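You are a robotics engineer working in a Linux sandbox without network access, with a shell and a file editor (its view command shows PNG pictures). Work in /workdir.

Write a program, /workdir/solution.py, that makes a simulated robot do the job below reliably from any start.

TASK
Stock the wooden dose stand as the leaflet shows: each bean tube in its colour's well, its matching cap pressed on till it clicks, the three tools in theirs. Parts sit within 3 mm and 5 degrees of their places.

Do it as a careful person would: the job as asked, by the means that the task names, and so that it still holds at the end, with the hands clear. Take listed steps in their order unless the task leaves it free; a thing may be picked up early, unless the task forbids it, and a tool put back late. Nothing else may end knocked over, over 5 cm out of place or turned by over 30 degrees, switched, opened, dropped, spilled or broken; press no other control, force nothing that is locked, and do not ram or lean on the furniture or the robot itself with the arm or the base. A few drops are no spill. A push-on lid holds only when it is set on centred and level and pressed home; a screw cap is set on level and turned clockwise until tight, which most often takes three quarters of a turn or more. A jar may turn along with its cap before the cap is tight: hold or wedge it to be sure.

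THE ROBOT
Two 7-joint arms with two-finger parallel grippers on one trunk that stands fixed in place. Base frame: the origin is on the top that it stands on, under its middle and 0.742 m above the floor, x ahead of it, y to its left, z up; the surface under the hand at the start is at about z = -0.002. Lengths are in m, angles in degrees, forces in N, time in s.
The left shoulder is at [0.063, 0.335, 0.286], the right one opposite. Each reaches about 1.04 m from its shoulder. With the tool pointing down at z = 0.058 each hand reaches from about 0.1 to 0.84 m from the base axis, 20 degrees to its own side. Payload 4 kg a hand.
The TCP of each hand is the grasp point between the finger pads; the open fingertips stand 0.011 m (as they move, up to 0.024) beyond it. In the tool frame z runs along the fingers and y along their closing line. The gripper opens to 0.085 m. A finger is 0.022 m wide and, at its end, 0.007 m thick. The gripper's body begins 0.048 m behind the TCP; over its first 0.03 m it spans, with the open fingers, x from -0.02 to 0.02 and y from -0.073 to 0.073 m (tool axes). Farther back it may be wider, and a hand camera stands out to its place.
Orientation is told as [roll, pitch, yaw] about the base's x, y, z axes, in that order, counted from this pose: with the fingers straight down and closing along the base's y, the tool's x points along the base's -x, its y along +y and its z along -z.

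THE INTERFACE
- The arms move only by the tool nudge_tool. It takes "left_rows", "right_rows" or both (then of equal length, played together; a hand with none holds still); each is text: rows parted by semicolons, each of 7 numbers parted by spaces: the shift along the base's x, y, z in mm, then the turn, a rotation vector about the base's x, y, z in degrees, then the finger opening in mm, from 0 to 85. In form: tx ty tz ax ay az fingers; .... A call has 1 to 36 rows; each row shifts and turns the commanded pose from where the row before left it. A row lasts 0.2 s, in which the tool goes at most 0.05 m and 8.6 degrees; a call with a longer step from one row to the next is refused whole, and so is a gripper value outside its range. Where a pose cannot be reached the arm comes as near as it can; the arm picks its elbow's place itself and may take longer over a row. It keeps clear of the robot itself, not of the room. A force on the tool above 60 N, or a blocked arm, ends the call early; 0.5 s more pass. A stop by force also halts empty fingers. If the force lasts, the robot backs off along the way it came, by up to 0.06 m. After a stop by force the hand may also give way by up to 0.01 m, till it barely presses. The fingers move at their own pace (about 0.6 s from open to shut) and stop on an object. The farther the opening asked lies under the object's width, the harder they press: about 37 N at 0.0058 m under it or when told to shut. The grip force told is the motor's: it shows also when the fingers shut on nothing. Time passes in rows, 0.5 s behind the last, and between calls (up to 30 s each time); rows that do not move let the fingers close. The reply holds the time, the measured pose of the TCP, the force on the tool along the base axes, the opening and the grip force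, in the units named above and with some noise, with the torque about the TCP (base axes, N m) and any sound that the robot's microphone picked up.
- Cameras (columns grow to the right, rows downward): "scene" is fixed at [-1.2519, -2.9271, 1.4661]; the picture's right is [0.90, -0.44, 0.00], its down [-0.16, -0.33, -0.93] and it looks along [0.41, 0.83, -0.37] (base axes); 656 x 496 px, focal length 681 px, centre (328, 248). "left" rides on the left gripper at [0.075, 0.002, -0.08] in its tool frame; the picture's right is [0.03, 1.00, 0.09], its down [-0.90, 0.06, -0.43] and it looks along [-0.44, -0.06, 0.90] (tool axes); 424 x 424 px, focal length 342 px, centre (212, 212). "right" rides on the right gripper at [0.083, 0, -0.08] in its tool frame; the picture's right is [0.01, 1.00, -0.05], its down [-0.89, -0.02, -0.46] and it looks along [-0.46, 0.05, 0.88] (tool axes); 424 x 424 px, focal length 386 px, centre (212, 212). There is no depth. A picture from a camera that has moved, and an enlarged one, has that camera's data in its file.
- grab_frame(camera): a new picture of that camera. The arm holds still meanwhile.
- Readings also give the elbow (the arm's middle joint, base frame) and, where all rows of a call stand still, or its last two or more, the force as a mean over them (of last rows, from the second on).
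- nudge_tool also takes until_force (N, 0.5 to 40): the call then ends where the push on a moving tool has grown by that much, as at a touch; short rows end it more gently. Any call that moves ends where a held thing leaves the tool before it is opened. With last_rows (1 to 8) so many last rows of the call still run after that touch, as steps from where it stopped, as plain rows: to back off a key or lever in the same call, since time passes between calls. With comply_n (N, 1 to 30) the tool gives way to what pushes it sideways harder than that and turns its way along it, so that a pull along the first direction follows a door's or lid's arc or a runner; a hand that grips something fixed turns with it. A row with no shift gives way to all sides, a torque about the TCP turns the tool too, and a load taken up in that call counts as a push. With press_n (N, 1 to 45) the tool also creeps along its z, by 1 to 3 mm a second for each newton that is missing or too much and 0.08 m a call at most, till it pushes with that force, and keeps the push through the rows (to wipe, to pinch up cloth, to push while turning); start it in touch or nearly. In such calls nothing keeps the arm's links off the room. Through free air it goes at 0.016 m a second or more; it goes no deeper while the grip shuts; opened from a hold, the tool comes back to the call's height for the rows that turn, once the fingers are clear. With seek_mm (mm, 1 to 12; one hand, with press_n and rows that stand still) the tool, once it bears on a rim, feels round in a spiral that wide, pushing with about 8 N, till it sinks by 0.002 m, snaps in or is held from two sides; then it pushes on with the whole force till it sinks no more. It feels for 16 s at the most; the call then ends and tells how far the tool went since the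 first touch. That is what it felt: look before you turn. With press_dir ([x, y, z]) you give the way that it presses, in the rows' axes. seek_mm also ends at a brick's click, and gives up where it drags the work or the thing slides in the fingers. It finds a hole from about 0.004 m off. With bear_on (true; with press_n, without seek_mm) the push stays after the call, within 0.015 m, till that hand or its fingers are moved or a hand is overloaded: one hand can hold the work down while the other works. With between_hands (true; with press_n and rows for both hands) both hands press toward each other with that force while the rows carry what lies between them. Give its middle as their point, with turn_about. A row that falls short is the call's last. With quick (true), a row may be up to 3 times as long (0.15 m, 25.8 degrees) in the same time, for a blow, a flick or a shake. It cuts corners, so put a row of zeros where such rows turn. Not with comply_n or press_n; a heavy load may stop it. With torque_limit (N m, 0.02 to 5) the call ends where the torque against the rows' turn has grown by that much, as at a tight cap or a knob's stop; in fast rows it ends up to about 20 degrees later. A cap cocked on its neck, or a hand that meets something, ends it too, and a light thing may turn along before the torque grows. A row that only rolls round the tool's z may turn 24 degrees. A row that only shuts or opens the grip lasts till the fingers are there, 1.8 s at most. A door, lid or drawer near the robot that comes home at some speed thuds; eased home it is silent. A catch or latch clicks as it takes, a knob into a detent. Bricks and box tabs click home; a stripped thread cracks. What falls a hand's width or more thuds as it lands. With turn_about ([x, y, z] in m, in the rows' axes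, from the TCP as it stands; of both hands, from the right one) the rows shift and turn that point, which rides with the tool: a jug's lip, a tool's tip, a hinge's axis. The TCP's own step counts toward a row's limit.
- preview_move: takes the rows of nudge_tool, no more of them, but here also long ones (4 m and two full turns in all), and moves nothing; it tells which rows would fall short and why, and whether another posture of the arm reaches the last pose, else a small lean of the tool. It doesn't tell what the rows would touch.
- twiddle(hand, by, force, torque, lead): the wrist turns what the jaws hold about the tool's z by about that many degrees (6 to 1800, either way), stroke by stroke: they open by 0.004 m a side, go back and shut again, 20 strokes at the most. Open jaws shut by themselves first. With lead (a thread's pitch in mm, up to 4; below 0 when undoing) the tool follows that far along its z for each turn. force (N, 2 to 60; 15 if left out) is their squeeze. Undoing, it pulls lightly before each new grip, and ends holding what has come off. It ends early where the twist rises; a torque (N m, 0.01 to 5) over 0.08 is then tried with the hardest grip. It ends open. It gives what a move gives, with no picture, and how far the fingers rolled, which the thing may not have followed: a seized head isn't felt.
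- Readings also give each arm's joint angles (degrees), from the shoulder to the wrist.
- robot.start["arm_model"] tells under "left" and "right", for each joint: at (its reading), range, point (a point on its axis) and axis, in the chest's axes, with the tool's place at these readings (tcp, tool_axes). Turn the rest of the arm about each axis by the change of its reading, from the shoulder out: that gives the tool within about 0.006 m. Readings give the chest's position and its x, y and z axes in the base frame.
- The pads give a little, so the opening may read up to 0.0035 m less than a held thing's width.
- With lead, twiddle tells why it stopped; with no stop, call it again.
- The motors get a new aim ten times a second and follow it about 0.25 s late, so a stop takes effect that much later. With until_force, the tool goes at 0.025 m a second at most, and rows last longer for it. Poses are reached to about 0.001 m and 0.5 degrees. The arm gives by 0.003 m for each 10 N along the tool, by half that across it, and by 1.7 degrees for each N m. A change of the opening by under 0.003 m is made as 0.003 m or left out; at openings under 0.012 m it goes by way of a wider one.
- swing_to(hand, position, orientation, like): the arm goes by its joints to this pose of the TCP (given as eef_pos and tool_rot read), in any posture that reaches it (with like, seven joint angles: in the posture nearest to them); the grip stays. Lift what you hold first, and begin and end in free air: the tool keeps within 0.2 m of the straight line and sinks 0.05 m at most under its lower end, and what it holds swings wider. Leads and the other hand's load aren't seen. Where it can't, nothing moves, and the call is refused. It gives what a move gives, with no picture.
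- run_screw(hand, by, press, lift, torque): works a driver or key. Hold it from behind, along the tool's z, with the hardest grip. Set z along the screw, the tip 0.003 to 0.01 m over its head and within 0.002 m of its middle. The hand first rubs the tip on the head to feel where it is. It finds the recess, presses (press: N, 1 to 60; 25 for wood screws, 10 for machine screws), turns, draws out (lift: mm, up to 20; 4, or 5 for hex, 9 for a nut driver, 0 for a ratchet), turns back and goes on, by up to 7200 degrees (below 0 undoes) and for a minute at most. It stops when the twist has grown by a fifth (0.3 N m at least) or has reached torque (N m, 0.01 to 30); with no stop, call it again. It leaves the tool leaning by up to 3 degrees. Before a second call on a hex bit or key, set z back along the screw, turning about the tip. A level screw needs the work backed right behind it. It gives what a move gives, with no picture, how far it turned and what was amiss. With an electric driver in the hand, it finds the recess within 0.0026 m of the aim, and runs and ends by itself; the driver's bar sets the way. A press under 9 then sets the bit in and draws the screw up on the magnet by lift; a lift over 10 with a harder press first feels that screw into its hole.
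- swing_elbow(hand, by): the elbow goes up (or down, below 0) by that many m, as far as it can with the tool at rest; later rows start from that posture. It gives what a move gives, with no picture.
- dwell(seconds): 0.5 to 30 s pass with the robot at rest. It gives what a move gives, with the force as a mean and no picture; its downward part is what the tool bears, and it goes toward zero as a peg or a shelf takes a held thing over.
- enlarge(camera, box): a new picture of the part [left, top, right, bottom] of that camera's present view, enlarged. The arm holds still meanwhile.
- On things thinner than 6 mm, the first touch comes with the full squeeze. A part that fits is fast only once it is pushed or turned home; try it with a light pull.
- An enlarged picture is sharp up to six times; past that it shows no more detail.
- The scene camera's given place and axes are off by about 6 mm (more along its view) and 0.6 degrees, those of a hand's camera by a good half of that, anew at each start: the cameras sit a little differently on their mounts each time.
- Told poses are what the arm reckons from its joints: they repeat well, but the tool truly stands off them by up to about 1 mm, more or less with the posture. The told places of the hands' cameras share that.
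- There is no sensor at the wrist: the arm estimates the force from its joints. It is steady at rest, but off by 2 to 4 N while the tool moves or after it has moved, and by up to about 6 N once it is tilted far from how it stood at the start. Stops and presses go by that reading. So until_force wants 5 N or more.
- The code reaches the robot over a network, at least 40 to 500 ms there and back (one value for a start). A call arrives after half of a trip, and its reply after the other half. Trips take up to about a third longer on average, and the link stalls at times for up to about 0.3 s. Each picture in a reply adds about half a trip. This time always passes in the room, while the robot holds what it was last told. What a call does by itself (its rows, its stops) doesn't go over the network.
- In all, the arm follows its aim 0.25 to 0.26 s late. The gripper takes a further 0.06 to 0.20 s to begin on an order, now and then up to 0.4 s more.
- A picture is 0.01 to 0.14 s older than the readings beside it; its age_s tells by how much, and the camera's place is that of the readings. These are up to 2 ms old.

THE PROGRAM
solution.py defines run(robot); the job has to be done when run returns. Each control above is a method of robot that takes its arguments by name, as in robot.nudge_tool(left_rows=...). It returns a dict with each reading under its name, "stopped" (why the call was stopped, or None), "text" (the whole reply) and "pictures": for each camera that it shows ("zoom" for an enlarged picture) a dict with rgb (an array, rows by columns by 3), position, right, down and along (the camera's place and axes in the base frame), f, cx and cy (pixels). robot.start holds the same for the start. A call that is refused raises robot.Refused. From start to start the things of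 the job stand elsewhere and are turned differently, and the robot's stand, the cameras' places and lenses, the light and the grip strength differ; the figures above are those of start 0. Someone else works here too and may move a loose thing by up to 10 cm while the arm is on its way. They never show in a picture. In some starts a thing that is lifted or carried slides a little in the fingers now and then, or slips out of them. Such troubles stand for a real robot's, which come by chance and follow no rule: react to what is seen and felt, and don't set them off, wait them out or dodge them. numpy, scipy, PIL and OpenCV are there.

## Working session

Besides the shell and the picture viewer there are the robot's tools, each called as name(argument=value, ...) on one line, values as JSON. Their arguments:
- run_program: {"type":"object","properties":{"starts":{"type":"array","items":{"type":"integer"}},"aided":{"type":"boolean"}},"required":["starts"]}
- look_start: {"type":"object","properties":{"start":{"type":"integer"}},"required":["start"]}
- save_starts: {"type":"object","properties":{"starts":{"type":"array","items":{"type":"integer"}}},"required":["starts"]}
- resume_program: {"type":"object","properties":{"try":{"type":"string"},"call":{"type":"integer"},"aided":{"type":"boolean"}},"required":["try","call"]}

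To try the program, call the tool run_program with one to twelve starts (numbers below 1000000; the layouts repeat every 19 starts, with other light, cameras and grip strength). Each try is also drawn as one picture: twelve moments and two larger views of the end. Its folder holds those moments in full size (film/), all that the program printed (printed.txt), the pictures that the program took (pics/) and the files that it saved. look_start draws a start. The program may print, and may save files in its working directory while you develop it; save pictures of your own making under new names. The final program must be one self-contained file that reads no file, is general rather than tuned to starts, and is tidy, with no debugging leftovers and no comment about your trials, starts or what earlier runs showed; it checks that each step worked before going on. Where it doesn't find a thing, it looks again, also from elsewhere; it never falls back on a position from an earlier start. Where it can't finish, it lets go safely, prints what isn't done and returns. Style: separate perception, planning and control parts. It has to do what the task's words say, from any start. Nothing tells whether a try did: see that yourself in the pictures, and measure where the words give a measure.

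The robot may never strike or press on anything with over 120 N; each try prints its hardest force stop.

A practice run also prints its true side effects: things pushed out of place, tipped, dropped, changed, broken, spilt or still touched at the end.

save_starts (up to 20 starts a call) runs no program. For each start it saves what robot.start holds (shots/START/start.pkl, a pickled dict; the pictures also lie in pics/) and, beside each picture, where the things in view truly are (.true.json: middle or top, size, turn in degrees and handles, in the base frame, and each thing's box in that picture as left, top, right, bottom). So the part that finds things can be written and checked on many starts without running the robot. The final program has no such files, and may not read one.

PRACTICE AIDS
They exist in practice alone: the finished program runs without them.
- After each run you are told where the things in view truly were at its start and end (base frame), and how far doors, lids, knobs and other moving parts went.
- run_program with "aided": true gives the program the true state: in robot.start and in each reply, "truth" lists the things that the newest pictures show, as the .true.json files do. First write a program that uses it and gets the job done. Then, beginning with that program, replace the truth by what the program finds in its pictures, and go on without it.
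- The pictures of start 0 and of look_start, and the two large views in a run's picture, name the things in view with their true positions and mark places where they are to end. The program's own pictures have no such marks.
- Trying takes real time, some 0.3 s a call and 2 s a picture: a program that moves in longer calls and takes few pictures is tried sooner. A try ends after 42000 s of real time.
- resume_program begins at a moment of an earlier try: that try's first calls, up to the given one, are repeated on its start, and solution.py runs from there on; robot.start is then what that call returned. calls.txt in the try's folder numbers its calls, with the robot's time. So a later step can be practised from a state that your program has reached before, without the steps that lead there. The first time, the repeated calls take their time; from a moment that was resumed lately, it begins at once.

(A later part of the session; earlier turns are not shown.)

```bash
cd /workdir && cat src/31_transfer.py src/40_control.py
```

```text
YAWS = np.arange(0, 360, 6) * DEG
TILTS = np.array([0, -12, 12, -24, 24, -36, 36, -45, 45, -55, 55]) * DEG
STEEPEST_TILT = 56 * DEG
MARGINS = (9 * MM, 4 * MM)
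RELEASE_MARGIN = 4 * MM
AMPLE_GAP = 10 * MM
ROLL_STROKE = 18 * MM
SPINE = np.array([0.5, 0.12, 0.88])


@dataclass
class Contact:
    """A pose of the tool at a part, reached and left straight from above."""
    pose: np.ndarray
    opening: float
    rise: float
    merit: float
    stroke: np.ndarray = None

    @property
    def above(self):
        return shifted(self.pose, self.rise * UP)


def best_first(contacts):
    return sorted(contacts, key=lambda contact: -contact.merit)


def heights(hull, poses=np.eye(4)):
    return transform(poses, hull.centres)[..., 2]


def pinch_poses(part, height, yaws, tilt):
    """Tool poses that pinch a part at this height, with the fingertips off what it rests on."""
    rotations = tool_pose(part.foot, yaws, tilt)[..., :3, :3]
    tips = part.at(height) + part.shape.grip_depth * rotations[..., 2]
    ground = heights(part_hull(part)).min()
    tips[..., 2] = np.maximum(tips[..., 2], ground + 2 * MM + 0.011 * abs(np.sin(tilt)))
    return frame(rotations, tips - finger_reach(2 * part.radius) * rotations[..., 2])


def clearing_rise(part, pose):
    """How far the hand rises from this pose to be well clear of the part."""
    return heights(part_hull(part)).max() - heights(hand_hull(0.0), pose).min() + 0.025


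def carried_along(pose, before, after):
    """A pose at a part, after the part has shifted and turned on the table."""
    turn = turned(0.0 if before.on_end else bearing(after.axis) - bearing(before.axis))
    return frame(turn, after.grip - turn @ before.grip) @ pose


def pinched(part, tool):
    """The part in the tool frame, once the pads have centred and squared it."""
    load = part.moved(np.linalg.inv(tool))
    return replace(load, foot=load.foot * (1, 0, 1), axis=unit(load.axis * (1, 0, 1)))


def righting(load):
    """The tool's tilt that rights a load as far as it can, and the quarter turns that are left."""
    tilt = np.arctan2(load.axis[0], -load.axis[2])
    turns = np.ceil(max(abs(tilt) - STEEPEST_TILT, 0) / (np.pi / 2))
    return tilt - np.sign(tilt) * turns * np.pi / 2, turns


def setting_poses(load, foot, yaws):
    """The tool poses that right a load and bring its foot to this point."""
    rotations = tool_pose(foot, yaws, righting(load)[0])[..., :3, :3]
    return frame(rotations, foot - rotations @ load.foot)


class Planner:
    """Plans the moves of one arm among the obstacles."""

    def __init__(self, reach, obstacles, floor):
        self.reach = reach
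        self.obstacles = obstacles
        self.floor = floor

    def route(self, start, goal, hull):
        """The corners of a clear way between two sets of arm coordinates, or None."""
        reach = self.reach
        obstacles = [*self.obstacles, Block(frame(), (-2, -2, -1), (2, 2, self.floor))]
        ends = reach.pose(np.array([start, goal]))
        end_gaps = reach.clearance(ends, hull, obstacles)
        least_slack = min(0.0, reach.slack(ends).min() - 2 * DEG)

        def are_free(poses):
            away = norm(poses[:, None, :2, 3] - ends[:, :2, 3])
            wanted = np.minimum((end_gaps - MM + 0.12 * away).min(axis=1), 12 * MM)
            return np.all(reach.clearance(poses, hull, obstacles) >= wanted)

        def is_free(*corners):
            poses = reach.sweep(corners, 0.5)
            return reach.slack(poses).min() >= least_slack and are_free(poses[::5]) and are_free(poses)

        for height in min(max(start[2], goal[2]), 0.22) + np.arange(0, 0.16, 0.025):
            raised = [np.r_[end[:2], max(end[2], height), end[3:]] for end in (start, goal)]
            if is_free(start, *raised, goal):
                return [start, *raised, goal]
        return detour(start, goal, is_free)

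    def rate(self, poses, opening, rise):
        """Those of the poses that the arm can come down to, the roomiest first."""
        ways = shifted(poses[:, None], np.linspace(0, rise, 4)[:, None] * UP)
        slack = self.reach.slack(ways).min(axis=1)
        hull = hand_hull(round(opening, 3))
        usable = (slack > 0) & (heights(hull, poses).min(axis=1) > self.floor + MM)
        if not usable.any():
            return []
        gaps = self.reach.clearance(ways[usable], hull, self.obstacles).min(axis=1)
        roll = self.reach.coordinates(poses[usable])[:, 3]
        merits = (np.minimum(gaps / AMPLE_GAP, 1) + 0.1 * np.minimum(gaps / 0.03, 1)
                  + 0.2 * np.minimum(slack[usable] / (8 * DEG), 1) - 0.02 * np.abs(roll - np.pi))
        return best_first(Contact(pose, opening, rise, merit)
                          for pose, merit, gap in zip(poses[usable], merits, gaps) if gap > 0)

    def picks(self, part, seat, choice=0.1):
        """Ways to take a part: first those that are roomy and lead to its seat most directly,
        then some that are worse by up to the choice."""
        shape = part.shape
        sides = [YAWS] if part.on_end else bearing(part.axis) + np.array([[0.0], [np.pi]])
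        places = [(shape.grip_height, 0.0)]
        if not part.on_end and shape.is_slender:
            places += zip(shape.height * SPINE, (0.5, 1.5, 1.5))
        picks = []
        for (height, cost), tilt, yaws, margin in itertools.product(places, TILTS, sides, MARGINS):
            poses = pinch_poses(part, height, yaws, tilt)
            load = pinched(part, poses[0])
            next_tilt, turns = righting(load)
            cost += 0.6 * max(abs(tilt), abs(next_tilt)) + 0.4 * (margin < MARGINS[0]) + 1.6 * turns
            if picks and picks[0].merit > 1.1 + choice - cost:
                continue
            rated = self.rate(poses, 2 * (part.radius + margin), clearing_rise(part, poses[0]))
            if rated and not turns and not self.settings(load, seat):
                cost += 0.5
            picks = best_first([*picks, *(replace(pick, merit=pick.merit - cost)
                                          for pick in rated[::3])])
        return picks

    def settings(self, load, seat):
        """Ways to put a load into its seat, the best first."""
        if righting(load)[1]:
            return []
        return self.rate(setting_poses(load, seat.foot, YAWS), 2 * (load.radius + RELEASE_MARGIN),
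                         load.shape.seat_depth + 0.012)

    def layovers(self, load, seat, planners, random):
        """Ways to put a load down on a free spot, where one of the planners can take it anew."""
        spots = random.uniform((0.12, -0.42, self.floor), (0.6, 0.42, self.floor), (1500, 3))
        trial = setting_poses(load, np.zeros(3), 0.0)
        sink = min(heights(part_hull(load), trial).min(), heights(hand_hull(0.0), trial).min() - 2 * MM)
        poses = setting_poses(load, spots - sink * UP, random.choice(YAWS, len(spots)))
        room = clearance(transform(poses, part_hull(load).centres[::5]), 0, self.obstacles)
        ways = self.rate(poses[room > 0.025], 2 * (load.radius + RELEASE_MARGIN), 0.03)
        layovers = []
        for way in sorted(ways, key=lambda way: -random.normal(way.merit, 0.15)):
            onward = [pick.merit for planner in planners
                      for pick in planner.picks(load.moved(way.pose), seat)]
            layovers = best_first([*layovers, replace(way, merit=way.merit + max(onward, default=-4))])
            if layovers[0].merit > 2.4 - 0.02 * len(layovers):
                break
        return layovers

    def drags(self, part, seat):
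        """Ways to press on a wedged part and draw it toward where it can be taken."""
        hull = part_hull(part)
        gap = min(clearance(hull.centres, 0, self.obstacles), MM)
        ways = heading(bearing(part.axis) + np.array([90, 270, 0, 180, 45, 135, 225, 315]) * DEG)
        ways = ways if part.on_end else ways[:4]
        for length in np.arange(0.015, 0.2, 0.015):
            ways = [way for way in ways
                    if clearance(hull.centres + length * way, 0, self.obstacles) > gap - 2 * MM]
            for way in ways:
                if self.picks(replace(part, foot=part.foot + length * way), seat):
                    rolls = not part.on_end and abs(dot(way, part.axis)) < 0.5
                    stroke = way * (ROLL_STROKE if rolls else min(length, 0.04))
                    drags = [replace(press, stroke=stroke) for press in self.presses(part, way)
                             if self.rate(shifted(press.pose[None], stroke), 0.0, 0.05)]
                    if drags:
                        return drags
        return []

    def presses(self, part, way):
        """Ways to set the shut fingertips on top of a part, the best first."""
        shape, presses = part.shape, []
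        shares = SPINE if shape.is_slender and not part.on_end else SPINE[:1]
        for share, tilt in itertools.product(shares, TILTS[:9]):
            section = part.scale * shape.radius_at(share * shape.height)
            point = part.at(share * shape.height) + UP * (
                norm(part.top - part.middle) if part.on_end else section / norm(part.axis[:2]))
            poses = tool_pose(point - 0.3 * section * way * bool(tilt), bearing(way) + YAWS[::5], tilt)
            poses = poses @ frame(position=(0.011 * np.sign(tilt), 0, -finger_reach(0)))
            cost = 2 * abs(tilt) + 2 * abs(share - 0.5)
            presses += [replace(press, merit=press.merit - cost + abs(dot(press.pose[:3, 0], way)))
                        for press in self.rate(poses, 0.0, 0.02)]
        return best_first(presses)

    def lookouts(self, point, mount, distance):
        """Poses from which the camera sees a point from different sides, in the order of their roll."""
        yaws, tilts = lattice(YAWS[::3], TILTS[:5]).T
        poses = tool_pose(point, yaws, tilts) @ frame(position=-mount[:3, 3] - distance * mount[:3, 2])
        gaps = self.reach.clearance(poses, hand_hull(FULL_OPENING), self.obstacles)
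        sights = (poses @ mount)[:, :3, 2]
        usable = (gaps > 0.015) & (self.reach.slack(poses) > 3 * DEG) & (sights[:, 2] < -0.75)
        poses, sights = poses[usable], sights[usable]
        chosen, apart = [], 1 - sights[:, 2]
        while len(chosen) < 4 and apart.max(initial=0) > 10 * DEG:
            chosen.append(poses[apart.argmax()])
            apart = np.minimum(apart, angle_between(sights, sights[apart.argmax()]))
        return sorted(chosen, key=lambda pose: self.reach.coordinates(pose)[3])


def detour(start, goal, is_free):
    """Grows random ways from both ends till two of them meet; the corners that are needed."""
    random = np.random.default_rng(0)
    outward, inward = [[start]], [[goal]]
    for attempt in range(300):
        ways, others = (outward, inward) if attempt % 2 else (inward, outward)
        way = ways[random.integers(len(ways))]
        step = random.normal((0, 0, 0.05, 0, 0), (20 * DEG, 0.08, 0.05, 30 * DEG, 10 * DEG))
        corner = way[-1] + random.uniform(0.2, 1) * (step + 0.3 * (others[0][0] - way[-1]))
        if not is_free(way[-1], corner):
            continue
        ways.append([*way, corner])
        for other in others[:1] + others[1:][-3:]:
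            if is_free(corner, other[-1]):
                corners = ways[-1] + other[::-1] if ways is outward else other + ways[-1][::-1]
                for index in range(len(corners) - 2, 0, -1):
                    if is_free(corners[index - 1], corners[index + 1]):
                        del corners[index]
                return corners
    return None


# ==================================================================================================
# Control
# ==================================================================================================

MAX_ROWS = 36
LEG_ROWS = 10
ELBOW_DRIFT = 0.015
TOUCH_FORCE = 7
CLICK_FORCE = 50


class Setback(Exception):
    """An action did not work out; the job looks again and tries anew."""


class Link:
    """The robot with its latest readings."""

    def __init__(self, robot):
        self.robot = robot
        self.readings = robot.start
        self.heard_click = False

    def call(self, control, **arguments):
        try:
            reply = getattr(self.robot, control)(**arguments)
        except self.robot.Refused as refusal:
            raise Setback(f"{control} was refused: {refusal}") from refusal
        if "time_s" in reply:
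            self.readings = reply
        self.heard_click |= bool(re.search(r"heard:.*(snap|click)", reply["text"]))
        return reply


class Arm:
    """Moves one arm and its fingers, and takes pictures with its camera."""

    def __init__(self, link, name):
        self.link = link
        self.name = name
        start = link.robot.start
        self.reach = Reach(start["arm_model"][name], np.array(start["chest position"]))
        self.mount = np.linalg.inv(self.pose) @ camera_pose(start["pictures"][name])
        self.camera_error = frame()
        self.aim = self.pose
        self.opening = FULL_OPENING
        self.load = None

    def read(self, reading):
        return np.array(self.link.readings[f"{self.name}_{reading}"], float)

    @property
    def pose(self):
        rotation = Rotation.from_euler("xyz", self.read("tool_rot"), degrees=True).as_matrix()
        return frame(rotation @ FINGERS_DOWN, self.read("eef_pos"))

    @property
    def width(self):
        return float(np.clip(self.read("width"), 0, FULL_OPENING))

    @property
    def coordinates(self):
        roll = np.pi - self.reach.senses[6] * self.read("joint angles")[6] * DEG
        return self.reach.coordinates(self.aim, roll)

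    def look(self):
        self.rest()
        height, width = self.link.robot.start["pictures"][self.name]["rgb"].shape[:2]
        reply = self.link.call("enlarge", camera=self.name, box=[0, 0, width, height])
        view = View(reply["pictures"]["zoom"], self.name, self.mount, self.width)
        view.pose = view.told @ self.camera_error
        return view

    def rows(self, poses):
        steps = [[*(end[:3, 3] - start[:3, 3]) / MM, *rotation_between(start, end) / DEG,
                  self.opening / MM] for start, end in zip([self.aim, *poses], poses)]
        return ";".join(" ".join(f"{value:.4f}" for value in step) for step in steps)

    def follow(self, poses, **options):
        """Goes through poses a row apart; True if a touch that was asked for ends it early."""
        for first in range(0, len(poses), MAX_ROWS):
            batch = poses[first:first + MAX_ROWS]
            rows = {f"{self.name}_rows": self.rows(batch)}
            reply = self.link.call("nudge_tool", **rows, **options)
            stop = reply["stopped"] or ("out of reach" if "out of reach" in reply["text"] else "")
            self.aim = self.pose if stop else batch[-1]
            if "left the tool" in stop:
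                self.link.call("dwell", seconds=1)
            if self.load and self.width < 5 * MM:
                self.load = None
                raise Setback("it slipped out of the fingers")
            if stop and ("as was asked" in stop or "seek_mm" in options):
                return True
            if stop:
                raise Setback(stop)
        return False

    def rest(self, rows=1):
        """Lets the arm settle; later moves count from where it then truly is."""
        self.follow([self.aim] * rows)
        self.aim = self.pose

    def set_fingers(self, opening):
        self.opening = opening
        self.rest(2)

    def slide(self, goal, step=0.02, **options):
        """Goes straight to a pose nearby."""
        shift, turn = goal[:3, 3] - self.aim[:3, 3], rotation_between(self.aim, goal)
        rows = max(int(np.ceil(max(norm(shift) / step, norm(turn) / ROW_TURN))), 1)
        shares = np.linspace(0, 1, rows + 1)[1:, None]
        rotations = Rotation.from_rotvec(shares * turn).as_matrix() @ self.aim[:3, :3]
        return self.follow(frame(rotations, self.aim[:3, 3] + shares * shift), **options)

    def line_up(self, goal):
        """Goes to a pose nearby as exactly as the arm can."""
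        for _ in range(4):
            self.slide(goal)
            self.rest()
            if norm(self.pose[:2, 3] - goal[:2, 3]) < 0.2 * MM:
                break

    def rise(self, height):
        self.slide(shifted(self.aim, height * UP))

    def feel(self, goal, step=2 * MM):
        """Goes slowly toward a pose; True if it touches something on the way."""
        return self.slide(goal, step, until_force=TOUCH_FORCE)

    def seek(self):
        """Lets the load, which bears on a rim, feel round for the hole."""
        self.follow([self.aim] * 2, press_n=TOUCH_FORCE + 1, seek_mm=3, press_dir=[0, 0, -1])
        self.aim = self.pose

    def press_till_click(self):
        for _ in range(16):
            if self.link.heard_click or self.read("contact_force")[2] > CLICK_FORCE:
                break
            self.rise(-2 * MM)

    def travel(self, corners):
        """Goes along a polygon in the arm's coordinates, more gently with a load."""
        poses = self.reach.sweep(corners, 0.6 if self.load else 1.0)
        *legs, last = np.array_split(poses, 1 + len(poses) // LEG_ROWS)
        for leg in legs:
            self.follow(leg)
            self.raise_elbow()
        self.follow(last)

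    def raise_elbow(self):
        """The plans count on an elbow that is up, but it drifts sideways as the hand turns."""
        if norm(self.read("elbow") - self.reach.elbow(self.pose)) < ELBOW_DRIFT:
            return
        joints = self.reach.joint_angles(self.aim) / DEG
        angles = Rotation.from_matrix(self.aim[:3, :3] @ FINGERS_DOWN).as_euler("xyz", degrees=True)
        self.link.call("swing_to", hand=self.name, position=self.aim[:3, 3].tolist(),
                       orientation=angles.tolist(), like=joints.tolist())
        self.aim = self.pose
```

```bash
cd /workdir && cat src/50_job.py
```

```text
# ==================================================================================================
# The job
# ==================================================================================================

# Stations of the left arm, in its coordinates; the right arm mirrors them.
READY = (-27, 0.30, 0.39, 117, 0)
PARK = (-16, 0.30, 0.65, 180, 40)
OUTLOOKS = ((-16, 0.30, 0.595, 180, 17), (-17, 0.41, 0.42, 107, 8), (-52, 0.29, 0.42, 142, 3),
            (-24, 0.30, 0.42, 204, 5), (-31, 0.37, 0.42, 296, 8))
# The yaw and the tilt of the left hand for close pictures of the stand.
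STAND_SIGHTS = ((270, 0), (180, -15), (90, 15), (0, 0))
SEARCH_SPOTS = lattice((0.1, 0.33, 0.56), (-0.4, -0.15, 0.1, 0.35), (0.0,))
ACTIONS_PER_STEP = 60
SETBACKS_PER_STEP = 9
LANDINGS = 8


class Crew:
    """The two arms at the table: one moves and looks while the other waits out of its way."""

    def __init__(self, robot):
        self.link = Link(robot)
        self.arms = [Arm(self.link, hand) for hand in HANDS]
        self.active = self.arms[0]
        self.scene = None

    def explore(self):
        """Gets to know the table from high above it, and the cameras' errors from the stand."""
        for arm in reversed(self.arms):
            arm.rise(max(READY[2] - arm.aim[2, 3], 0))
            self.fly(arm, arm.reach.station(*READY))
            self.fly(arm, arm.reach.station(*PARK))
        posts = [*MAST, *(solid for arm in self.arms for solid in arm.reach.column)]
        for _ in range(3):
            far = self.tour()
            stand = find_stand(far)
            if stand is None:
                continue
            close, tops = zip(*(self.measure_stand(arm, stand) for arm in self.arms))
            if None in tops or np.ptp(tops) > 3 * MM:
                continue
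            views = [*far, *itertools.chain(*close)]
            stand.pose[2, 3] = np.mean(tops)
            stand, errors = calibrate(views, stand)
            scene = Scene(far, stand, posts)
            if all(scene.palette.confirms(stand, group, []) for group in close):
                for arm in self.arms:
                    arm.camera_error = errors[arm.name]
                scene.survey(views)
                self.scene = scene
                return
        raise Setback("the dose stand was not found")

    @staticmethod
    def fly(arm, goal):
        """Moves straight to coordinates high over the things on the table."""
        arm.travel([arm.coordinates, goal])
        arm.raise_elbow()

    def tour(self):
        """Views of the whole table; both arms begin and end parked."""
        views = []
        for arm in self.arms:
            for station in OUTLOOKS:
                self.fly(arm, arm.reach.station(*station))
                views.append(arm.look())
            self.fly(arm, arm.reach.station(*PARK))
        return views

    def measure_stand(self, arm, stand):
        """Close views of the stand, and the height of its top as the shut fingertips feel it."""
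        side, views = np.sign(arm.reach.foot[1]), []
        for yaw, tilt in np.array(STAND_SIGHTS) * DEG:
            pose = tool_pose(stand.pose[:3, 3] + (-0.015, 0, 0.2), side * yaw, tilt)
            self.fly(arm, arm.reach.coordinates(pose))
            views.append(arm.look())
        touch = tool_pose(stand.wells[7:9].mean(axis=0) + finger_reach(0) * UP, np.pi)
        arm.opening = 0.0
        self.fly(arm, arm.reach.coordinates(shifted(touch, 0.18 * UP)))
        arm.slide(shifted(touch, 0.09 * UP))
        felt = arm.feel(shifted(touch, 0.02 * UP), 5 * MM) or arm.feel(shifted(touch, -0.02 * UP))
        arm.rest()
        top = arm.pose[2, 3] - finger_reach(0) if felt else None
        arm.slide(shifted(touch, 0.18 * UP), ROW_SHIFT)
        arm.opening = FULL_OPENING
        self.fly(arm, arm.reach.station(*PARK))
        return views, top

    def planner(self, arm, *but):
        other = self.arms[1 - self.arms.index(arm)].reach
        parked = other.body(other.pose(other.station(*PARK)))
        return Planner(arm.reach, [*self.scene.obstacles(*but), *parked], self.scene.floor)

    def go(self, arm, pose, opening=FULL_OPENING):
        """Brings an arm to a pose, and empty fingers to an opening; False if no way is clear."""
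        narrow = min(arm.opening, opening)
        hull = hand_hull(round(arm.width if arm.load else narrow, 3))
        hull = hull + part_hull(arm.load) if arm.load else hull
        corners = self.planner(arm).route(arm.coordinates, arm.reach.coordinates(pose), hull)
        if corners is None or not (arm is self.active or self.park()):
            return False
        self.active, arm.opening = arm, narrow
        arm.travel(corners)
        if not arm.load and opening > narrow:
            arm.set_fingers(opening)
        return True

    def park(self):
        reach = self.active.reach
        return self.go(self.active, reach.pose(reach.station(*PARK)))

    def approach(self, options):
        """Brings an arm over the best of these pairs of arm and contact that it has a way to."""
        def merit(option):
            arm, contact = option
            turn = abs(arm.reach.coordinates(contact.pose)[3] - arm.coordinates[3])
            return contact.merit + 0.25 * (arm is self.active) - 0.04 * turn

        while options:
            arm, best = max(options, key=merit)
            if self.go(arm, best.above, best.opening):
                return best
            options = [(other, contact) for other, contact in options if other is not arm
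                       or norm(rotation_between(contact.pose, best.pose)) > 40 * DEG]
        return None

    def look_around(self, point, distance):
        """Views of a point from several sides, by the nearer arm unless one holds a part."""
        arms = sorted(self.arms, key=lambda arm: norm(point - arm.reach.foot)
                      - 0.25 * (arm is self.active))
        views = []
        for arm in [self.active] if self.active.load else arms:
            if len(views) < 3:
                lookouts = self.planner(arm).lookouts(point, arm.mount, distance)
                views += [arm.look() for pose in lookouts if self.go(arm, pose)]
        return views

    def scan(self, point):
        """Groups of views: around a point, then of the whole table, then of it piece by piece."""
        point = point * (1, 1, 0)
        yield self.look_around(point, 0.4)
        if self.park():
            yield self.tour()
        for spot in sorted(SEARCH_SPOTS, key=lambda spot: norm(spot - point)):
            yield self.look_around(spot, 0.33)


class Job:
    """Works through the leaflet's steps, each time with the action that is due next."""

    def __init__(self, crew):
        self.crew = crew
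        self.scene = crew.scene
        self.random = np.random.default_rng(0)
        self.setbacks = 0

    def complete(self, step):
        """Works on a step till its part sits in its place; False if that does not come about."""
        link, scene = self.crew.link, self.scene
        link.heard_click, self.setbacks = False, 0
        for _ in range(ACTIONS_PER_STEP):
            try:
                if self.crew.active.load:
                    self.deliver(step)
                elif scene.doubtful:
                    self.examine(min(scene.doubtful, key=STEPS.index))
                elif step not in scene.parts:
                    if not self.search(step):
                        break
                elif not scene.is_seated(step):
                    if not (self.fetch(step) or self.make_room(step)):
                        raise Setback("there is no way to take it")
                elif step[0] is CAP and not link.heard_click:
                    self.press_home(step)
                else:
                    return True
            except Setback as setback:
                print(f"{step_name(step)}: {setback}")
                scene.doubtful |= {step} & scene.parts.keys()
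                self.setbacks += 1
                if self.setbacks == SETBACKS_PER_STEP:
                    break
        return False

    def examine(self, step):
        return self.scene.examine(step, self.crew.look_around(self.scene.parts[step].middle, 0.26))

    def search(self, step):
        """Looks for a missing part, and closely at whatever may be it; False if it is nowhere."""
        scene = self.scene
        for views in self.crew.scan(scene.last_places.get(step, scene.stand.pose[:3, 3])):
            scene.update(views)
            for _ in range(3):
                if step in scene.parts:
                    if self.examine(step):
                        return True
                    scene.spot(step, views)
        return step in scene.parts

    def options(self, plan, step):
        """What a planner's method offers for a part, by either arm. After setbacks chance has a
        say, so that the same mistake is not made over and over."""
        part, seat = self.scene.parts[step], self.scene.stand.seat(*step)
        spread = 0.1 * np.clip(self.setbacks - 1, 0, 3)
        return [(arm, replace(contact, merit=self.random.normal(contact.merit, spread)))
                for arm in self.crew.arms for contact in plan(self.crew.planner(arm, step), part, seat)]

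    def fetch(self, step):
        """Takes a part up; False if there is no way to it."""
        pick = self.crew.approach(self.options(Planner.picks, step))
        if pick is None:
            return False
        arm = self.crew.active
        try:
            self.pinch(arm, self.scene.parts[step], pick)
        except Setback:
            arm.set_fingers(pick.opening)
            arm.slide(pick.above)
            raise
        with self.carrying(arm):
            arm.rise(pick.rise)
        return True

    def pinch(self, arm, planned, pick):
        """Comes down on a part and shuts the fingers on it, with a look before each of the two."""
        def aim():
            if not self.scene.follow(planned.step, [arm.look()]):
                raise Setback("it is not where it was")
            return carried_along(pick.pose, planned, self.scene.parts[planned.step])

        goal = aim()
        arm.slide(shifted(goal, pick.rise * UP))
        if arm.feel(goal, 5 * MM) and arm.pose[2, 3] > goal[2, 3] + 2 * MM:
            raise Setback("the hand met something on its way down")
        arm.slide(aim())
        arm.set_fingers(0.0)
        if not planned.radius < arm.width < 2 * planned.radius + 3 * MM:
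            raise Setback("the fingers did not close on it")
        arm.load = pinched(self.scene.parts[planned.step], arm.pose)

    @contextmanager
    def carrying(self, arm):
        """Keeps the scene told of what an arm holds, and of where the part left the fingers."""
        step = self.scene.held = arm.load.step
        self.scene.parts.pop(step, None)
        try:
            yield
        finally:
            self.scene.last_places[step] = arm.pose[:3, 3]
            self.scene.held = step if arm.load else None

    def make_room(self, step):
        """Draws a wedged part out under a fingertip, or else takes a loose neighbour away."""
        drag = self.crew.approach(self.options(Planner.drags, step))
        part, arm = self.scene.parts[step], self.crew.active
        if drag is None:
            gaps = {other: part.rod.distance(part_hull(neighbour).centres).min()
                    for other, neighbour in self.scene.parts.items()
                    if other != step and not self.scene.is_seated(other)}
            return any(self.fetch(other) for other in sorted(gaps, key=gaps.get) if gaps[other] < 0.06)
        if not arm.feel(shifted(drag.pose, -0.01 * UP)):
            arm.slide(drag.above)
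            raise Setback("the fingertips did not find it")
        arm.rise(-2.5 * MM)
        arm.slide(shifted(arm.aim, drag.stroke), 3 * MM)
        arm.rise(0.05)
        self.scene.parts[step] = replace(part, foot=part.foot + drag.stroke / 2)
        self.scene.doubtful.add(step)
        return True

    def deliver(self, step):
        """Puts the held part into its seat, or else down where it can be taken in a better way."""
        arm = self.crew.active
        with self.carrying(arm):
            if arm.load.step != step or not self.insert(arm):
                self.lay_over(arm)

    def hover(self, arm):
        """Brings the held part over its seat; the setting that is meant, or None."""
        planner = self.crew.planner(arm, (TUBE, arm.load.well))
        settings = planner.settings(arm.load, self.scene.stand.seat(*arm.load.step))
        return self.crew.approach([(arm, setting) for setting in settings])

    def sight(self, arm, on_rim):
        """Measures the stand and the held part in one picture; the part may rest on its seat's rim."""
        scene, view = self.scene, arm.look()
        part = arm.load.moved(arm.pose)
        found = scene.follow_stand([view], NUDGED, [part.rod])
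        if on_rim:
            rim = scene.stand.seat(*part.step).at(part.shape.seat_depth)
            part = replace(part, foot=np.r_[part.foot[:2], rim[2]])
        part = follow_load(part, view, scene.stand, yaw_and_tilt(arm.pose)[0], on_rim)
        arm.load = part.moved(np.linalg.inv(arm.pose))
        if not (found or scene.locate_stand(self.crew.look_around(scene.stand.pose[:3, 3], 0.4))):
            raise Setback("the stand is not where it was")

    def insert(self, arm):
        """Lowers the held part into its seat and lets go; False if it does not go in. Where it
        lands on the rim it is lifted and aimed anew; feeling round may drag the loose stand along,
        so that comes last."""
        scene, step, depth = self.scene, arm.load.step, arm.load.shape.seat_depth
        if self.hover(arm) is None:
            return False
        on_rim = False
        for attempt in range(LANDINGS):
            self.sight(arm, on_rim)
            setting = self.hover(arm)
            if setting is None:
                return False
            entered = setting.pose[2, 3] + 0.4 * depth
            arm.line_up(shifted(setting.pose, (depth + 3 * MM) * UP))
            on_rim = arm.feel(shifted(setting.pose, -8 * MM * UP))
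            if on_rim and arm.pose[2, 3] > entered and attempt >= LANDINGS / 2:
                arm.seek()
            if on_rim and arm.pose[2, 3] <= entered:
                self.let_go(arm, setting, scene.stand.seat(*step))
                self.check_seated(arm, step)
                return True
        return False

    def check_seated(self, arm, step):
        view = arm.look()
        self.scene.follow_stand([view], NUDGED)
        if not (self.scene.follow(step, [view]) and self.scene.is_seated(step)):
            raise Setback("it is not seen in its seat")

    def lay_over(self, arm):
        seat = self.scene.stand.seat(*arm.load.step)
        planners = [self.crew.planner(either) for either in self.crew.arms]
        layovers = self.crew.planner(arm).layovers(arm.load, seat, planners, self.random)
        layover = self.crew.approach([(arm, layover) for layover in layovers])
        if layover is None:
            raise Setback("there is no free spot to put it on")
        arm.feel(shifted(layover.pose, -0.015 * UP))
        part = arm.load.moved(arm.pose)
        self.let_go(arm, layover, part)
        self.scene.doubtful.add(part.step)

    def let_go(self, arm, contact, part):
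        """Opens the fingers from a part that now rests there, and lifts them clear of it."""
        arm.load, self.scene.parts[part.step] = None, part
        arm.set_fingers(contact.opening)
        arm.rise(clearing_rise(part, arm.pose))

    def press_home(self, step):
        """Presses a cap down with the shut fingertips till it clicks."""
        cap, arm = self.scene.stand.seat(*step), self.crew.active
        poses = tool_pose(cap.top + finger_reach(0) * UP, YAWS)
        presses = self.crew.planner(arm, step).rate(poses, 0.0, 0.015)
        press = self.crew.approach([(arm, press) for press in presses])
        if press is None:
            raise Setback("there is no way to press it")
        if arm.feel(shifted(press.pose, -5 * MM * UP)) and arm.pose[2, 3] < press.pose[2, 3] + 5 * MM:
            arm.press_till_click()
        arm.rise(0.04)
        if not self.crew.link.heard_click:
            raise Setback("it did not click")

    def finish(self):
        """Puts down whatever is still held, and takes the hand away."""
        if self.crew.active.load:
            self.lay_over(self.crew.active)
        self.crew.park()


def step_name(step):
    shape, well = step
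    return f"{COLOURS[well]} {shape.name}" if well < len(COLOURS) else shape.name


def run(robot):
    undone = list(STEPS)
    try:
        crew = Crew(robot)
        crew.explore()
        job = Job(crew)
        for step in STEPS * 2:
            due = step in undone and not (step[0] is CAP and (TUBE, step[1]) in undone)
            if due and job.complete(step):
                undone.remove(step)
        job.finish()
    except Setback as setback:
        print(f"Stopped: {setback}")
    print("Not done: " + ", ".join(map(step_name, undone)) if undone else "The stand is stocked.")
```

```bash
cd /workdir && cat src/25_scene.py src/22_room.py src/24_clutter.py; cat dev/wrap.py dev/build.sh
```

```text
RESTING = np.array([4 * MM, 4 * MM, 0.3 * MM, 0.2 * DEG, 0.2 * DEG, 6 * DEG])
LEANING = np.array([4 * MM, 4 * MM, 4 * MM, 6 * DEG, 6 * DEG, 6 * DEG])
NUDGED, MOVED = 0.014, 0.11
FAINT, LIKELY, CLEAR = 0.45, 0.6, 0.72


class Scene:
    """What is known of the room, of the table and of the things on it."""

    def __init__(self, views, stand, posts):
        self.stand = stand
        self.posts = posts
        self.palette = Palette(views, stand)
        edges = EdgeMap(views, stand.table_height)
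        self.corner = find_corner(edges)
        leaflet = find_leaflet(views, edges, stand)
        self.leaflets = [leaflet, *find_next_leaflet(views, leaflet)]
        self.holder = []
        self.clutter = []
        self.parts = {}
        self.held = None
        self.doubtful = set()
        self.last_places = {}
        self.refuted = {step: [] for step in STEPS}

    @property
    def floor(self):
        return self.stand.table_height

    @property
    def supports(self):
        return [self.stand.block, *self.holder]

    @property
    def screens(self):
        return [*self.leaflets, *self.posts]

    @property
    def walls(self):
        return [Block(self.corner, (-2, 0.008, -1), (1, 1, 2)),
                Block(self.corner, (0.008, -2, -1), (1, 1, 2))]

    def rods(self, *but):
        return [part.rod for step, part in self.parts.items() if step not in but]

    def solids(self, *but):
        return [*self.supports, *self.screens, *self.rods(*but)]

    def obstacles(self, *but):
        return [*self.solids(*but), *self.walls, *self.clutter]

    def is_seated(self, step):
        part, seat = self.parts[step], self.stand.seat(*step)
        return norm(part.middle - seat.middle) < 3 * MM and angle_between(part.axis, UP) < 5 * DEG

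    def survey(self, views):
        """Takes stock of the whole table."""
        self.holder = find_holder(views, self.stand)
        self.update(views)
        self.clutter = [find_clutter(views, self.palette, self.solids(), self.corner)]

    def update(self, views):
        """Checks the stand and the loose parts in the views, and looks for the missing parts."""
        self.locate_stand(views)
        for step, part in list(self.parts.items()):
            if not self.is_seated(step) and sum(view.shows(part.middle) for view in views) >= 3:
                self.follow(step, views)
        for step in sorted(STEPS, key=lambda step: (step[0] is FUNNEL, step[1] >= WHITE)):
            if step not in self.parts and step != self.held:
                self.spot(step, views)

    def spot(self, step, views):
        """Takes note of the best match for a missing part, if there is any."""
        score, part = self.find(step, views, CLEAR, self.refuted[step])
        if score >= FAINT:
            self.parts[step] = part
            if score < CLEAR or angle_between(part.axis, UP) > 5 * DEG:
                self.doubtful.add(step)

    def examine(self, step, views):
        """Finds out how a part lies, in close views of where it is thought to be. If they do not
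        show it, it is missing, and a later match at that place will count for less."""
        self.doubtful.discard(step)
        if len(views) < 2:
            return True
        part = self.parts.pop(step)
        score, match = max(self.find(step, views, np.inf, []), self.judge(part, views, LEANING, 0.15, []),
                           key=lambda found: found[0])
        if score < LIKELY:
            self.last_places[step] = part.middle
            self.refuted[step].append(part)
            return False
        if norm(match.middle - part.middle) > 0.05:
            self.doubtful.add(step)
        self.parts[step] = right_way_round(match, views) if part.shape is CAP else match
        self.clutter = [cloud.without(match.rod) for cloud in self.clutter]
        return True

    def bases(self, part):
        """The points that a part may rest on, and those that it may stand on besides."""
        table = level_grid(WORK_AREA, 3 * MM, self.floor).reshape(-1, 3)
        level = [table[clearance(table[:, None], 0, self.supports) > 2 * MM]]
        sunk = [[self.stand.seat(part.shape, well).foot for well in range(len(WELLS))]]
        for block in self.supports:
            level.append(table[block.distance(table) < MM] * (1, 1, 0) + block.pose[2, 3] * UP)
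        if self.holder and part.shape is not CAP:
            sunk.append(level[-1] - HOLDER_DEPTH * part.scale * UP)
        return np.vstack(level), np.vstack(sunk)

    def attitudes(self, part):
        """Upright, upside down, lying and leaning: the places that a part's first cue may have,
        its axes, its freedom in a fit, and the doubt in such a match."""
        shape, (level, sunk), slope = part.shape, self.bases(part), lying_slope(part.shape)
        lying = shape.profile[0, 2] * np.cos(slope) + shape.cue_height * np.sin(slope)
        sideways = turned(np.arange(0, 360, 9) * DEG, np.pi / 2 - slope)[:, :, 2]
        for bases, height, axes, doubt in ((np.vstack([level, sunk]), shape.cue_height, [UP], 0.0),
                                           (level, shape.height - shape.cue_height, [-UP], 0.04),
                                           (level, lying, sideways, 0.04)):
            yield bases + height * part.scale * UP, np.array(axes), RESTING, doubt
        space = lattice(*(np.arange(*span, 6 * MM) for span in (*WORK_AREA, (0.012, 0.13))))
        spiral = turned(np.arange(400) * 137.5 * DEG, np.arccos(np.linspace(1, -1, 400)))
        yield space + self.floor * UP, spiral[:, :, 2], LEANING, 0.1

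    def find(self, step, views, enough, refuted):
        """The score and the pose of the best match for a part, or of one that is good enough."""
        part = self.stand.seat(*step)
        solids = [*self.solids((TUBE, part.well)), *self.walls]
        best = (0.0, part)
        for places, axes, freedom, doubt in self.attitudes(part):
            places = hinted(views, part, self.palette, places)
            places = places[clearance(places[:, None], 0, solids) > 0.3 * part.radius]
            places = places[:100000 // len(axes)]
            feet = places[:, None] - part.shape.cue_height * part.scale * axes
            guesses = replace(part, foot=feet.reshape(-1, 3), axis=np.tile(axes, (len(places), 1)))
            for count, share in ((40, 0.5), (10, 0.25)):
                guesses = scattered(self.sift(guesses, views, refuted, count), share * freedom, 80)
            guesses = self.sift(guesses, views, refuted, 3)
            for index in range(len(guesses.foot)):
                score, match = self.judge(guesses[index], views, freedom, doubt, refuted)
                if score > best[0]:
                    best = (score, match)
            if best[0] >= enough:
                break
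        return best

    def sift(self, guesses, views, refuted, count):
        """The best few of a stack of guesses."""
        scores = score_guesses(views, guesses, self.palette, self.supports, self.screens)
        best = np.argsort(-scores)[:40 * count]
        return leaders(guesses[best], scores[best] - self.objections(guesses[best], refuted), count)

    def judge(self, guess, views, freedom, doubt, refuted):
        score, part = self.fitted(guess, views, freedom)
        return score - doubt - self.objections(part[None], refuted)[0], part

    def objections(self, guesses, refuted):
        """What speaks against each of a stack of guesses: that it floats, that it cuts into other
        things without standing in a hole, or that the part was not there at a closer look."""
        points = skin(guesses)
        sunk = clearance(points, 0, self.supports)
        gaps = np.minimum(np.where(guesses.axis[:, 2] > 0.997, np.maximum(sunk, 0), sunk),
                          clearance(points, 0, [*self.screens, *self.rods()]))
        gaps = np.minimum(gaps, points[..., 2].min(axis=1) - self.floor)
        return (0.4 * ramp(np.abs(gaps), 3.5 * MM, 9 * MM)
                + sum(0.2 * (norm(guesses.middle - part.middle) < 0.015) for part in refuted))

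    def fitted(self, guess, views, freedom):
        """The score and the pose of a guess once it is fitted to the views."""
        solids = self.solids(guess.step)
        part = fit_part(guess, [view for view in views if view.shows(guess.middle)], freedom, solids)
        return score_guesses(views, part[None], self.palette, solids)[0], part

    def follow(self, step, views):
        """Measures a part anew; False if it is not seen about where it was, and so is in doubt."""
        part = self.parts[step]
        shifts = level_grid(((-9 * MM, 9 * MM),) * 2, 1.5 * MM, 0.0).reshape(-1, 3)
        guesses = replace(part, foot=part.foot + shifts, axis=np.tile(part.axis, (len(shifts), 1)))
        scores = score_guesses(views, guesses, self.palette, self.supports, self.screens)
        guess = guesses[np.argmax(scores - (norm(shifts) / 0.02) ** 2)]
        score, match = self.fitted(guess, views, RESTING)
        if score < FAINT or match.distance_to(part) > 4.5 * MM:
            self.doubtful.add(step)
            return False
        self.parts[step] = match
        return True

    def locate_stand(self, views):
        """Looks for the stand near its last place and then farther off; False if it is not seen."""
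        views = [view for view in views if view.shows(self.stand.wells).sum() >= 5][-4:]
        return len(views) >= 2 and any(self.follow_stand(views, span) for span in (NUDGED, MOVED))

    def follow_stand(self, views, span, solids=()):
        """Measures the stand anew, with the parts in it; False if it is not within the span."""
        seated = [step for step in self.parts if self.is_seated(step)]

        def hiding(stand):
            return [*solids, *self.rods(*seated), *(stand.seat(*step).rod for step in seated)]

        stand = match_stand(self.stand, views, hiding(self.stand), span)
        stand = fit_stand(stand, views, hiding(stand))
        if not self.palette.confirms(stand, views, hiding(stand)):
            return False
        for step in seated:
            self.parts[step] = self.parts[step].moved(stand.pose @ np.linalg.inv(self.stand.pose))
        self.stand = stand
        return True


LEAFLET_LEAN = 30 * DEG
LEAFLET_ASPECT = 0.73
LEAFLET_PROP = 0.12
HOLDER_SIZE = np.array([0.268, 0.103, 0.023])
HOLDER_DEPTH = 0.017
ROOM_YAWS = np.arange(-20, 20.1, 0.5) * DEG


def shared_support(views, points, tangent):
    """How well the views that show each point agree on an edge through it."""
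    shown = np.array([view.shows(points) for view in views])
    support = np.array([view.edge_support(points, tangent) for view in views])
    return (support * shown).sum(axis=0) / (shown.sum(axis=0) + 0.5)


class EdgeMap:
    """The edges on a level plane that run roughly along the base's x, or along its y."""

    STEP = 0.002
    AREA = ((-0.1, 1.0), (-0.7, 0.8))

    def __init__(self, views, height):
        self.grid = level_grid(self.AREA, self.STEP, height)
        self.xs, self.ys = self.grid[:, 0, 0], self.grid[0, :, 1]
        self.support = np.dstack([shared_support(views, self.grid, tangent)
                                  for tangent in np.eye(3)[:2]]).astype(np.float32)

    def turned(self, yaw):
        """Both maps over the axes of a frame that is turned by the yaw."""
        cells = (self.grid @ turned(yaw).T - self.grid[0, 0]) / self.STEP
        return np.moveaxis(sample(self.support, cells[..., 1::-1]), -1, 0)


def within(values, low, high):
    return (values >= low) & (values <= high)


def find_corner(edges):
    """The frame at the table's far left corner, along whose two edges the walls stand."""
    found = []
    for yaw in ROOM_YAWS:
        along_x, along_y = edges.turned(yaw)
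        left = along_x[within(edges.xs, 0.12, 0.66)].mean(axis=0) * (edges.ys > 0.35)
        y = edges.ys[left.argmax()]
        far = along_y[:, within(edges.ys, y - 0.2, y)].mean(axis=1) * (edges.xs > 0.62)
        found.append((2 * left.max() + far.max(), yaw, edges.xs[far.argmax()], y))
    _, yaw, x, y = max(found)
    return frame(turned(yaw)) @ frame(position=(x, y, edges.grid[0, 0, 2]))


def find_leaflet(views, edges, stand):
    """The card that leans behind the stand: first the line of its foot, then its two sides."""
    found = []
    for yaw in ROOM_YAWS:
        x, y, _ = stand.pose[:3, 3] @ turned(yaw)
        runs = ndimage.uniform_filter1d(edges.turned(yaw)[1], int(0.38 / edges.STEP), axis=1)
        foot = runs[:, within(edges.ys, y - 0.2, y + 0.2)].max(axis=1)
        foot *= within(edges.xs, x + 0.09, x + 0.3)
        found.append((foot.max(), yaw, edges.xs[foot.argmax()]))
    _, yaw, x = max(found)
    card = frame(turned(yaw)) @ frame(turned(0, LEAFLET_LEAN), (x, 0, stand.table_height))
    face = transform(card, lattice([0.0], edges.ys, np.linspace(0.01, 0.25, 40)))
    sides = shared_support(views, face, card[:3, 2]).reshape(len(edges.ys), -1).mean(axis=1)
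    pairs = (sides + sides[:, None]) * within(edges.ys - edges.ys[:, None], 0.36, 0.48)
    right, left = edges.ys[list(np.unravel_index(pairs.argmax(), pairs.shape))]
    return Block(card, (0, right, 0), (LEAFLET_PROP, left, LEAFLET_ASPECT * (left - right)))


def find_next_leaflet(views, leaflet):
    """Another job's card in line with the leaflet, by its left side; a list of one, or of none."""
    ys = leaflet.low[1] - np.arange(0.08, 0.4, 2 * MM)
    face = lattice(np.arange(-10, 11, 2) * MM, ys, np.linspace(0.005, 0.15, 16))
    sides = shared_support(views, transform(leaflet.pose, face), leaflet.pose[:3, 2])
    sides = sides.reshape(-1, len(ys), 16).mean(axis=2).max(axis=0)
    return [Block(leaflet.pose, (-0.01, left - 0.45, 0), (LEAFLET_PROP, left, 0.33))
            for left in ys[sides > max(0.8 * sides.max(), 0.35)][:1]]


def find_holder(views, stand):
    """The grey block in which the tools wait; a list of one, or of none."""
    size = HOLDER_SIZE * stand.scale
    edges = EdgeMap(views, stand.table_height + size[2])
    length, width = np.round(size[:2] / 2 / edges.STEP).astype(int)
    best, holder = 0.3, []
    for yaw in ROOM_YAWS[::2]:
        along_x, along_y = (blur(support, 1) for support in edges.turned(yaw))
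        sides = ndimage.uniform_filter1d(along_x, 2 * length, axis=0)
        ends = ndimage.uniform_filter1d(along_y, 2 * width, axis=1)
        match = sum(np.roll(sides, way * width, 1) + np.roll(ends, way * length, 0)
                    for way in (-1, 1)) / 4
        match *= stand.block.distance(edges.grid @ turned(yaw).T) > size[1] / 3
        if match.max() > best:
            best = match.max()
            pose = frame(turned(yaw)) @ frame(position=edges.grid.reshape(-1, 3)[match.argmax()])
            holder = [Block(pose, size * (-0.5, -0.5, -1), size * (0.5, 0.5, 0))]
    return holder


def find_clutter(views, palette, known, corner):
    """The other things on the table: the space above it through which no view sees it bare."""
    step = 0.01
    cells = level_grid(((0.0, 0.8), (-0.7, 0.6)), step, corner[2, 3] + 0.015)[:, :, None]
    cells = cells + np.arange(0, 0.28, step)[:, None] * UP
    taken = (transform(np.linalg.inv(corner), cells)[..., :2] < -0.04).all(axis=-1)
    votes = np.zeros(taken.shape)
    for view in views:
        pixels, shown = view.project(cells[taken]), view.shows(cells[taken])
        explained = cv2.dilate(view.silhouette(known), np.ones((11, 11)))
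        votes[taken] += shown & (sample(explained, pixels) < 0.5)
        taken[taken] = ~shown | (sample(palette.busy(view), pixels) > 0.5)
    taken = ndimage.binary_opening(taken & (votes >= 2), np.ones((3, 3, 1)))
    return Cloud(cells[np.logical_and.accumulate(taken, axis=2)], step / 2)




# ---------------------------------------------------------------- dev wrapper
import sys,pickle,time,os,traceback,resource
DEV=dict(drop=0.0,offset=0.0,steps=None,seed=0)
NAMES={TUBE:'bean tube',CAP:'tube cap',MISTER:'bean mister',BRUSH:'grinder brush',FUNNEL:'dosing funnel'}
def plain(o):
    if isinstance(o,Shape): return ('@shape',o.name)
    if isinstance(o,Cloud): return ('@cloud',o.tree.data.astype('f4'),o.radius)
    if isinstance(o,(Part,Stand,Rod,Block,Palette,Scene,Contact)): return ('@obj',type(o).__name__,plain(vars(o)))
    if isinstance(o,dict): return {plain(k):plain(v) for k,v in o.items()}
    if isinstance(o,(list,tuple,set)): return type(o)(plain(v) for v in o)
    return o
_run=run
def run(robot):
    real=sys.stdout; sys.stdout=open('log.txt','w',buffering=1); np.set_printoptions(suppress=True,linewidth=200,precision=3)
    G=dict(depth=0,n=0,truth=[],tag=[],crew=None,calls=0,drops=0); rec=open('rec.pkl','wb'); T0=time.time(); rng=np.random.default_rng(DEV['seed']+int(1e4*robot.start['left_eef_pos'][0]))
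    pickle.dump({k:robot.start[k] for k in ('arm_model','chest position')},rec)
    def say(*a): print('  '*G['depth']+' '.join(str(x) for x in a))
    def desc(p): return f'{p.shape.name}{p.well}@{p.middle.round(3)} ax{p.axis.round(2)}'
    def err(p):
        c=[t for t in G['truth'] if t['name']==NAMES[p.shape]]
        if not c: return ''
        t=min(c,key=lambda t:norm(np.array(t['centre'])-p.middle)); return f"true-seen {((np.array(t['centre'])-p.middle)/MM).round(1)} tilt {t['tilt']}"
    def show(x):
        if isinstance(x,Part): return desc(x)
        if isinstance(x,Contact): return f'{G["crew"].active.name} {np.round(np.array(yaw_and_tilt(x.pose))/DEG)} m{x.merit:.2f} o{x.opening:.3f}'+('' if x.stroke is None else f' stroke {x.stroke}')
        if isinstance(x,tuple) and len(x)==2 and isinstance(x[0],Shape): return f'{x[0].name}{x[1]}'
        if isinstance(x,list) and x and isinstance(x[0],View): return f'v{x[0].n}-{x[-1].n}'
        if isinstance(x,(bool,np.bool_)): return str(x)
        return ''
    def trace(cls,name,before=True):
        f=getattr(cls,name)
        def g(self,*a,**k):
            if before: say(name,*filter(None,map(show,a)),'t=%.0f/%.0f'%(G['crew'].link.readings['time_s'],time.time()-T0))
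            G['depth']+=1; G['tag'].append(name)
            try: r=f(self,*a,**k)
            finally: G['depth']-=1; G['tag'].pop()
            if not before or r is False: say(name,'->',show(r))
            return r
        setattr(cls,name,g)
    def patch(cls,name):
        def deco(g):
            f=getattr(cls,name); setattr(cls,name,lambda self,*a,**k:g(f,self,*a,**k))
        return deco
    @patch(Crew,'__init__')
    def _(f,self,r): f(self,r); G['crew']=self
    @patch(Link,'call')
    def _(f,self,c,**k):
        r=f(self,c,**k); G['calls']+=1
        if c=='enlarge': G['truth']=r.get('truth',[]); G['pic']=r['pictures']['zoom']
        elif 'heard' in r['text'] or 'seek_mm' in k or r['stopped'] and 'as was asked' not in r['stopped']:
            say('TEXT',[l[:250] for l in r['text'].split('\n') if not l.startswith(('left','right','chest','time_s'))],'F',r[G['crew'].active.name+'_contact_force'])
        return r
    @patch(Arm,'look')
    def _(f,self):
        if time.time()-T0>DEV.get('limit',3000): raise KeyboardInterrupt('dev limit')
        v=f(self); v.n=G['n']; G['n']+=1; p=dict(G['pic']); p['rgb']=cv2.imencode('.png',p['rgb'])[1]
        pickle.dump(dict(n=v.n,pic=p,hand=self.name,mount=self.mount,err=self.camera_error,width=self.width,pose=self.pose,truth=G['truth'],tag='/'.join(G['tag']),step=plain(G.get('step')),scene=plain(G['crew'].scene),load=plain(self.load)),rec); rec.flush()
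        return v
    @patch(Scene,'fitted')
    def _(f,self,*a,**k): r=f(self,*a,**k); G['score']=r[0]; return r
    @patch(Scene,'follow')
    def _(f,self,step,views):
        p=self.parts[step]; r=f(self,step,views); q=self.parts.get(step,p)
        if len(views)==1 or not r: say('follow',show(step),show(views),r,'%.2f'%G['score'],'moved',((q.middle-p.middle)/MM).round(1),err(q),'' if q.axis[2]>0.99 else q.axis)
        return r
    @patch(Scene,'find')
    def _(f,self,step,views,*a):
        t=time.time(); s,p=f(self,step,views,*a)
        G['fs']=s
        if 'quiet' in G['tag']: pass
        elif 'explore' not in G['tag'] or s<0.8 or p.axis[2]<0.99: say('find',show(views),'%.2f'%s,desc(p),err(p),'%.0fs'%(time.time()-t))
        return s,p
    @patch(Scene,'examine')
    def _(f,self,step,views):
        G['tag'].append('quiet'); r=f(self,step,views); G['tag'].pop(); p=self.parts.get(step)
        say('examine',show(step),show(views),r,'%.2f'%G.get('fs',0),*((desc(p),err(p)) if p else ())); return r
    @patch(Job,'sight')
    def _(f,self,arm,on_rim):
        load=arm.load; f(self,arm,on_rim); r=arm.load; q=r.moved(arm.pose); A=turned(yaw_and_tilt(arm.pose)[0]); d=(q.foot-load.moved(arm.pose).foot)@A/MM
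        say('sight v%d'%(G['n']-1),'' if norm(d)<0.1 else f'{"SLID" if norm(d)>1.4 else "adj"} {d.round(1)} {angle_between(r.axis,load.axis)/DEG:.1f}deg',err(q),'foot-seat',((q.foot-self.scene.stand.seat(*r.step).foot)@A/MM).round(1))
    @patch(Arm,'line_up')
    def _(f,self,goal):
        n=G['calls']; f(self,goal)
        if self.load: say('lineup',(G['calls']-n)//2,'foot',((self.load.moved(self.pose).foot-self.load.moved(goal).foot)@turned(yaw_and_tilt(goal)[0])/MM).round(1),(rotation_between(goal,self.pose)/DEG).round(1))
    @patch(Scene,'follow_stand')
    def _(f,self,views,*a,**k):
        w=self.stand.wells; r=f(self,views,*a,**k); d=norm(self.stand.wells-w).max()/MM
        if not r or d>1.2: say('stand',show(views),r,'moved %.1f'%d)
        return r
    @patch(Arm,'seek')
    def _(f,self):
        p=self.pose; f(self); say('SEEK went',((self.pose[:3,3]-p[:3,3])@p[:3,:3]/MM).round(1))
    @patch(Arm,'feel')
    def _(f,self,goal,*a):
        if G['tag'][-1]=='insert' and DEV['offset']:
            o=DEV['offset']*rng.uniform(0.3,1)*heading(rng.uniform(0,7)); say('OFFSET',(o@goal[:3,:3]/MM).round(1)); self.slide(shifted(self.aim,o)); goal=shifted(goal,o)
        r=f(self,goal,*a)
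        if r or G['tag'][-1]!='fetch': say('feel',r,'off',((self.pose[:3,3]-goal[:3,3])/MM).round(1))
        return r
    @patch(Arm,'travel')
    def _(f,self,corners):
        if self.load and G['drop'] and G['tag'][-2]=='insert':
            G['drop']=False; G['drops']+=1; P=self.reach.sweep(corners,0.6); k=rng.integers(1,len(P)+1); a=max(k-6,0)
            if a: self.follow(P[:a])
            rows=[r.split() for r in self.rows(P[a:k]).split(';')]
            for r in rows[-3:]: r[-1]='%.1f'%(self.width/MM+14)
            self.link.call('nudge_tool',**{self.name+'_rows':';'.join(' '.join(r) for r in rows)}); self.aim=self.pose
            say('DEVDROP',desc(self.load.moved(self.pose))); self.load=None; self.opening=self.width; raise Setback('dev drop')
        f(self,corners); d=norm(self.read('elbow')-self.reach.elbow(self.pose))
        if d>0.035: say('drift %.3f'%d)
    @patch(Job,'complete')
    def _(f,self,step):
        G['step']=step; G['drop']=rng.random()<DEV['drop']
        if DEV['steps'] and STEPS.index(step) not in DEV['steps']: return True
        for k in range(DEV.get('repeat',0)*(step[0] is not CAP)):
            if f(self,step):
                try:
                    self.fetch(step)
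                    if k%2==0: self.deliver(None)
                except Setback as e: say('dev',e)
                G['drop']=rng.random()<DEV['drop']
        return f(self,step)
    for n in ('complete','search','fetch','make_room','insert','lay_over','press_home','finish'): trace(Job,n)
    trace(Crew,'explore'); trace(Crew,'tour'); trace(Crew,'approach',False)
    try: _run(robot)
    except BaseException: traceback.print_exc(file=sys.stdout)
    say('END calls',G['calls'],'pics',G['n'],'cpu %.0f'%time.process_time(),'real %.0f'%(time.time()-T0),'MB',resource.getrusage(0).ru_maxrss//1024)
    sys.stdout=real
# usage: sh dev/build.sh ["DEV.update(...)"]   (no args: final build)
cd /workdir; if [ $# -eq 0 ]; then cat src/*.py > solution.py; else (cat src/*.py dev/wrap.py; echo "$1") > solution.py; fi; python3 -m py_compile solution.py; rm -rf __pycache__
```

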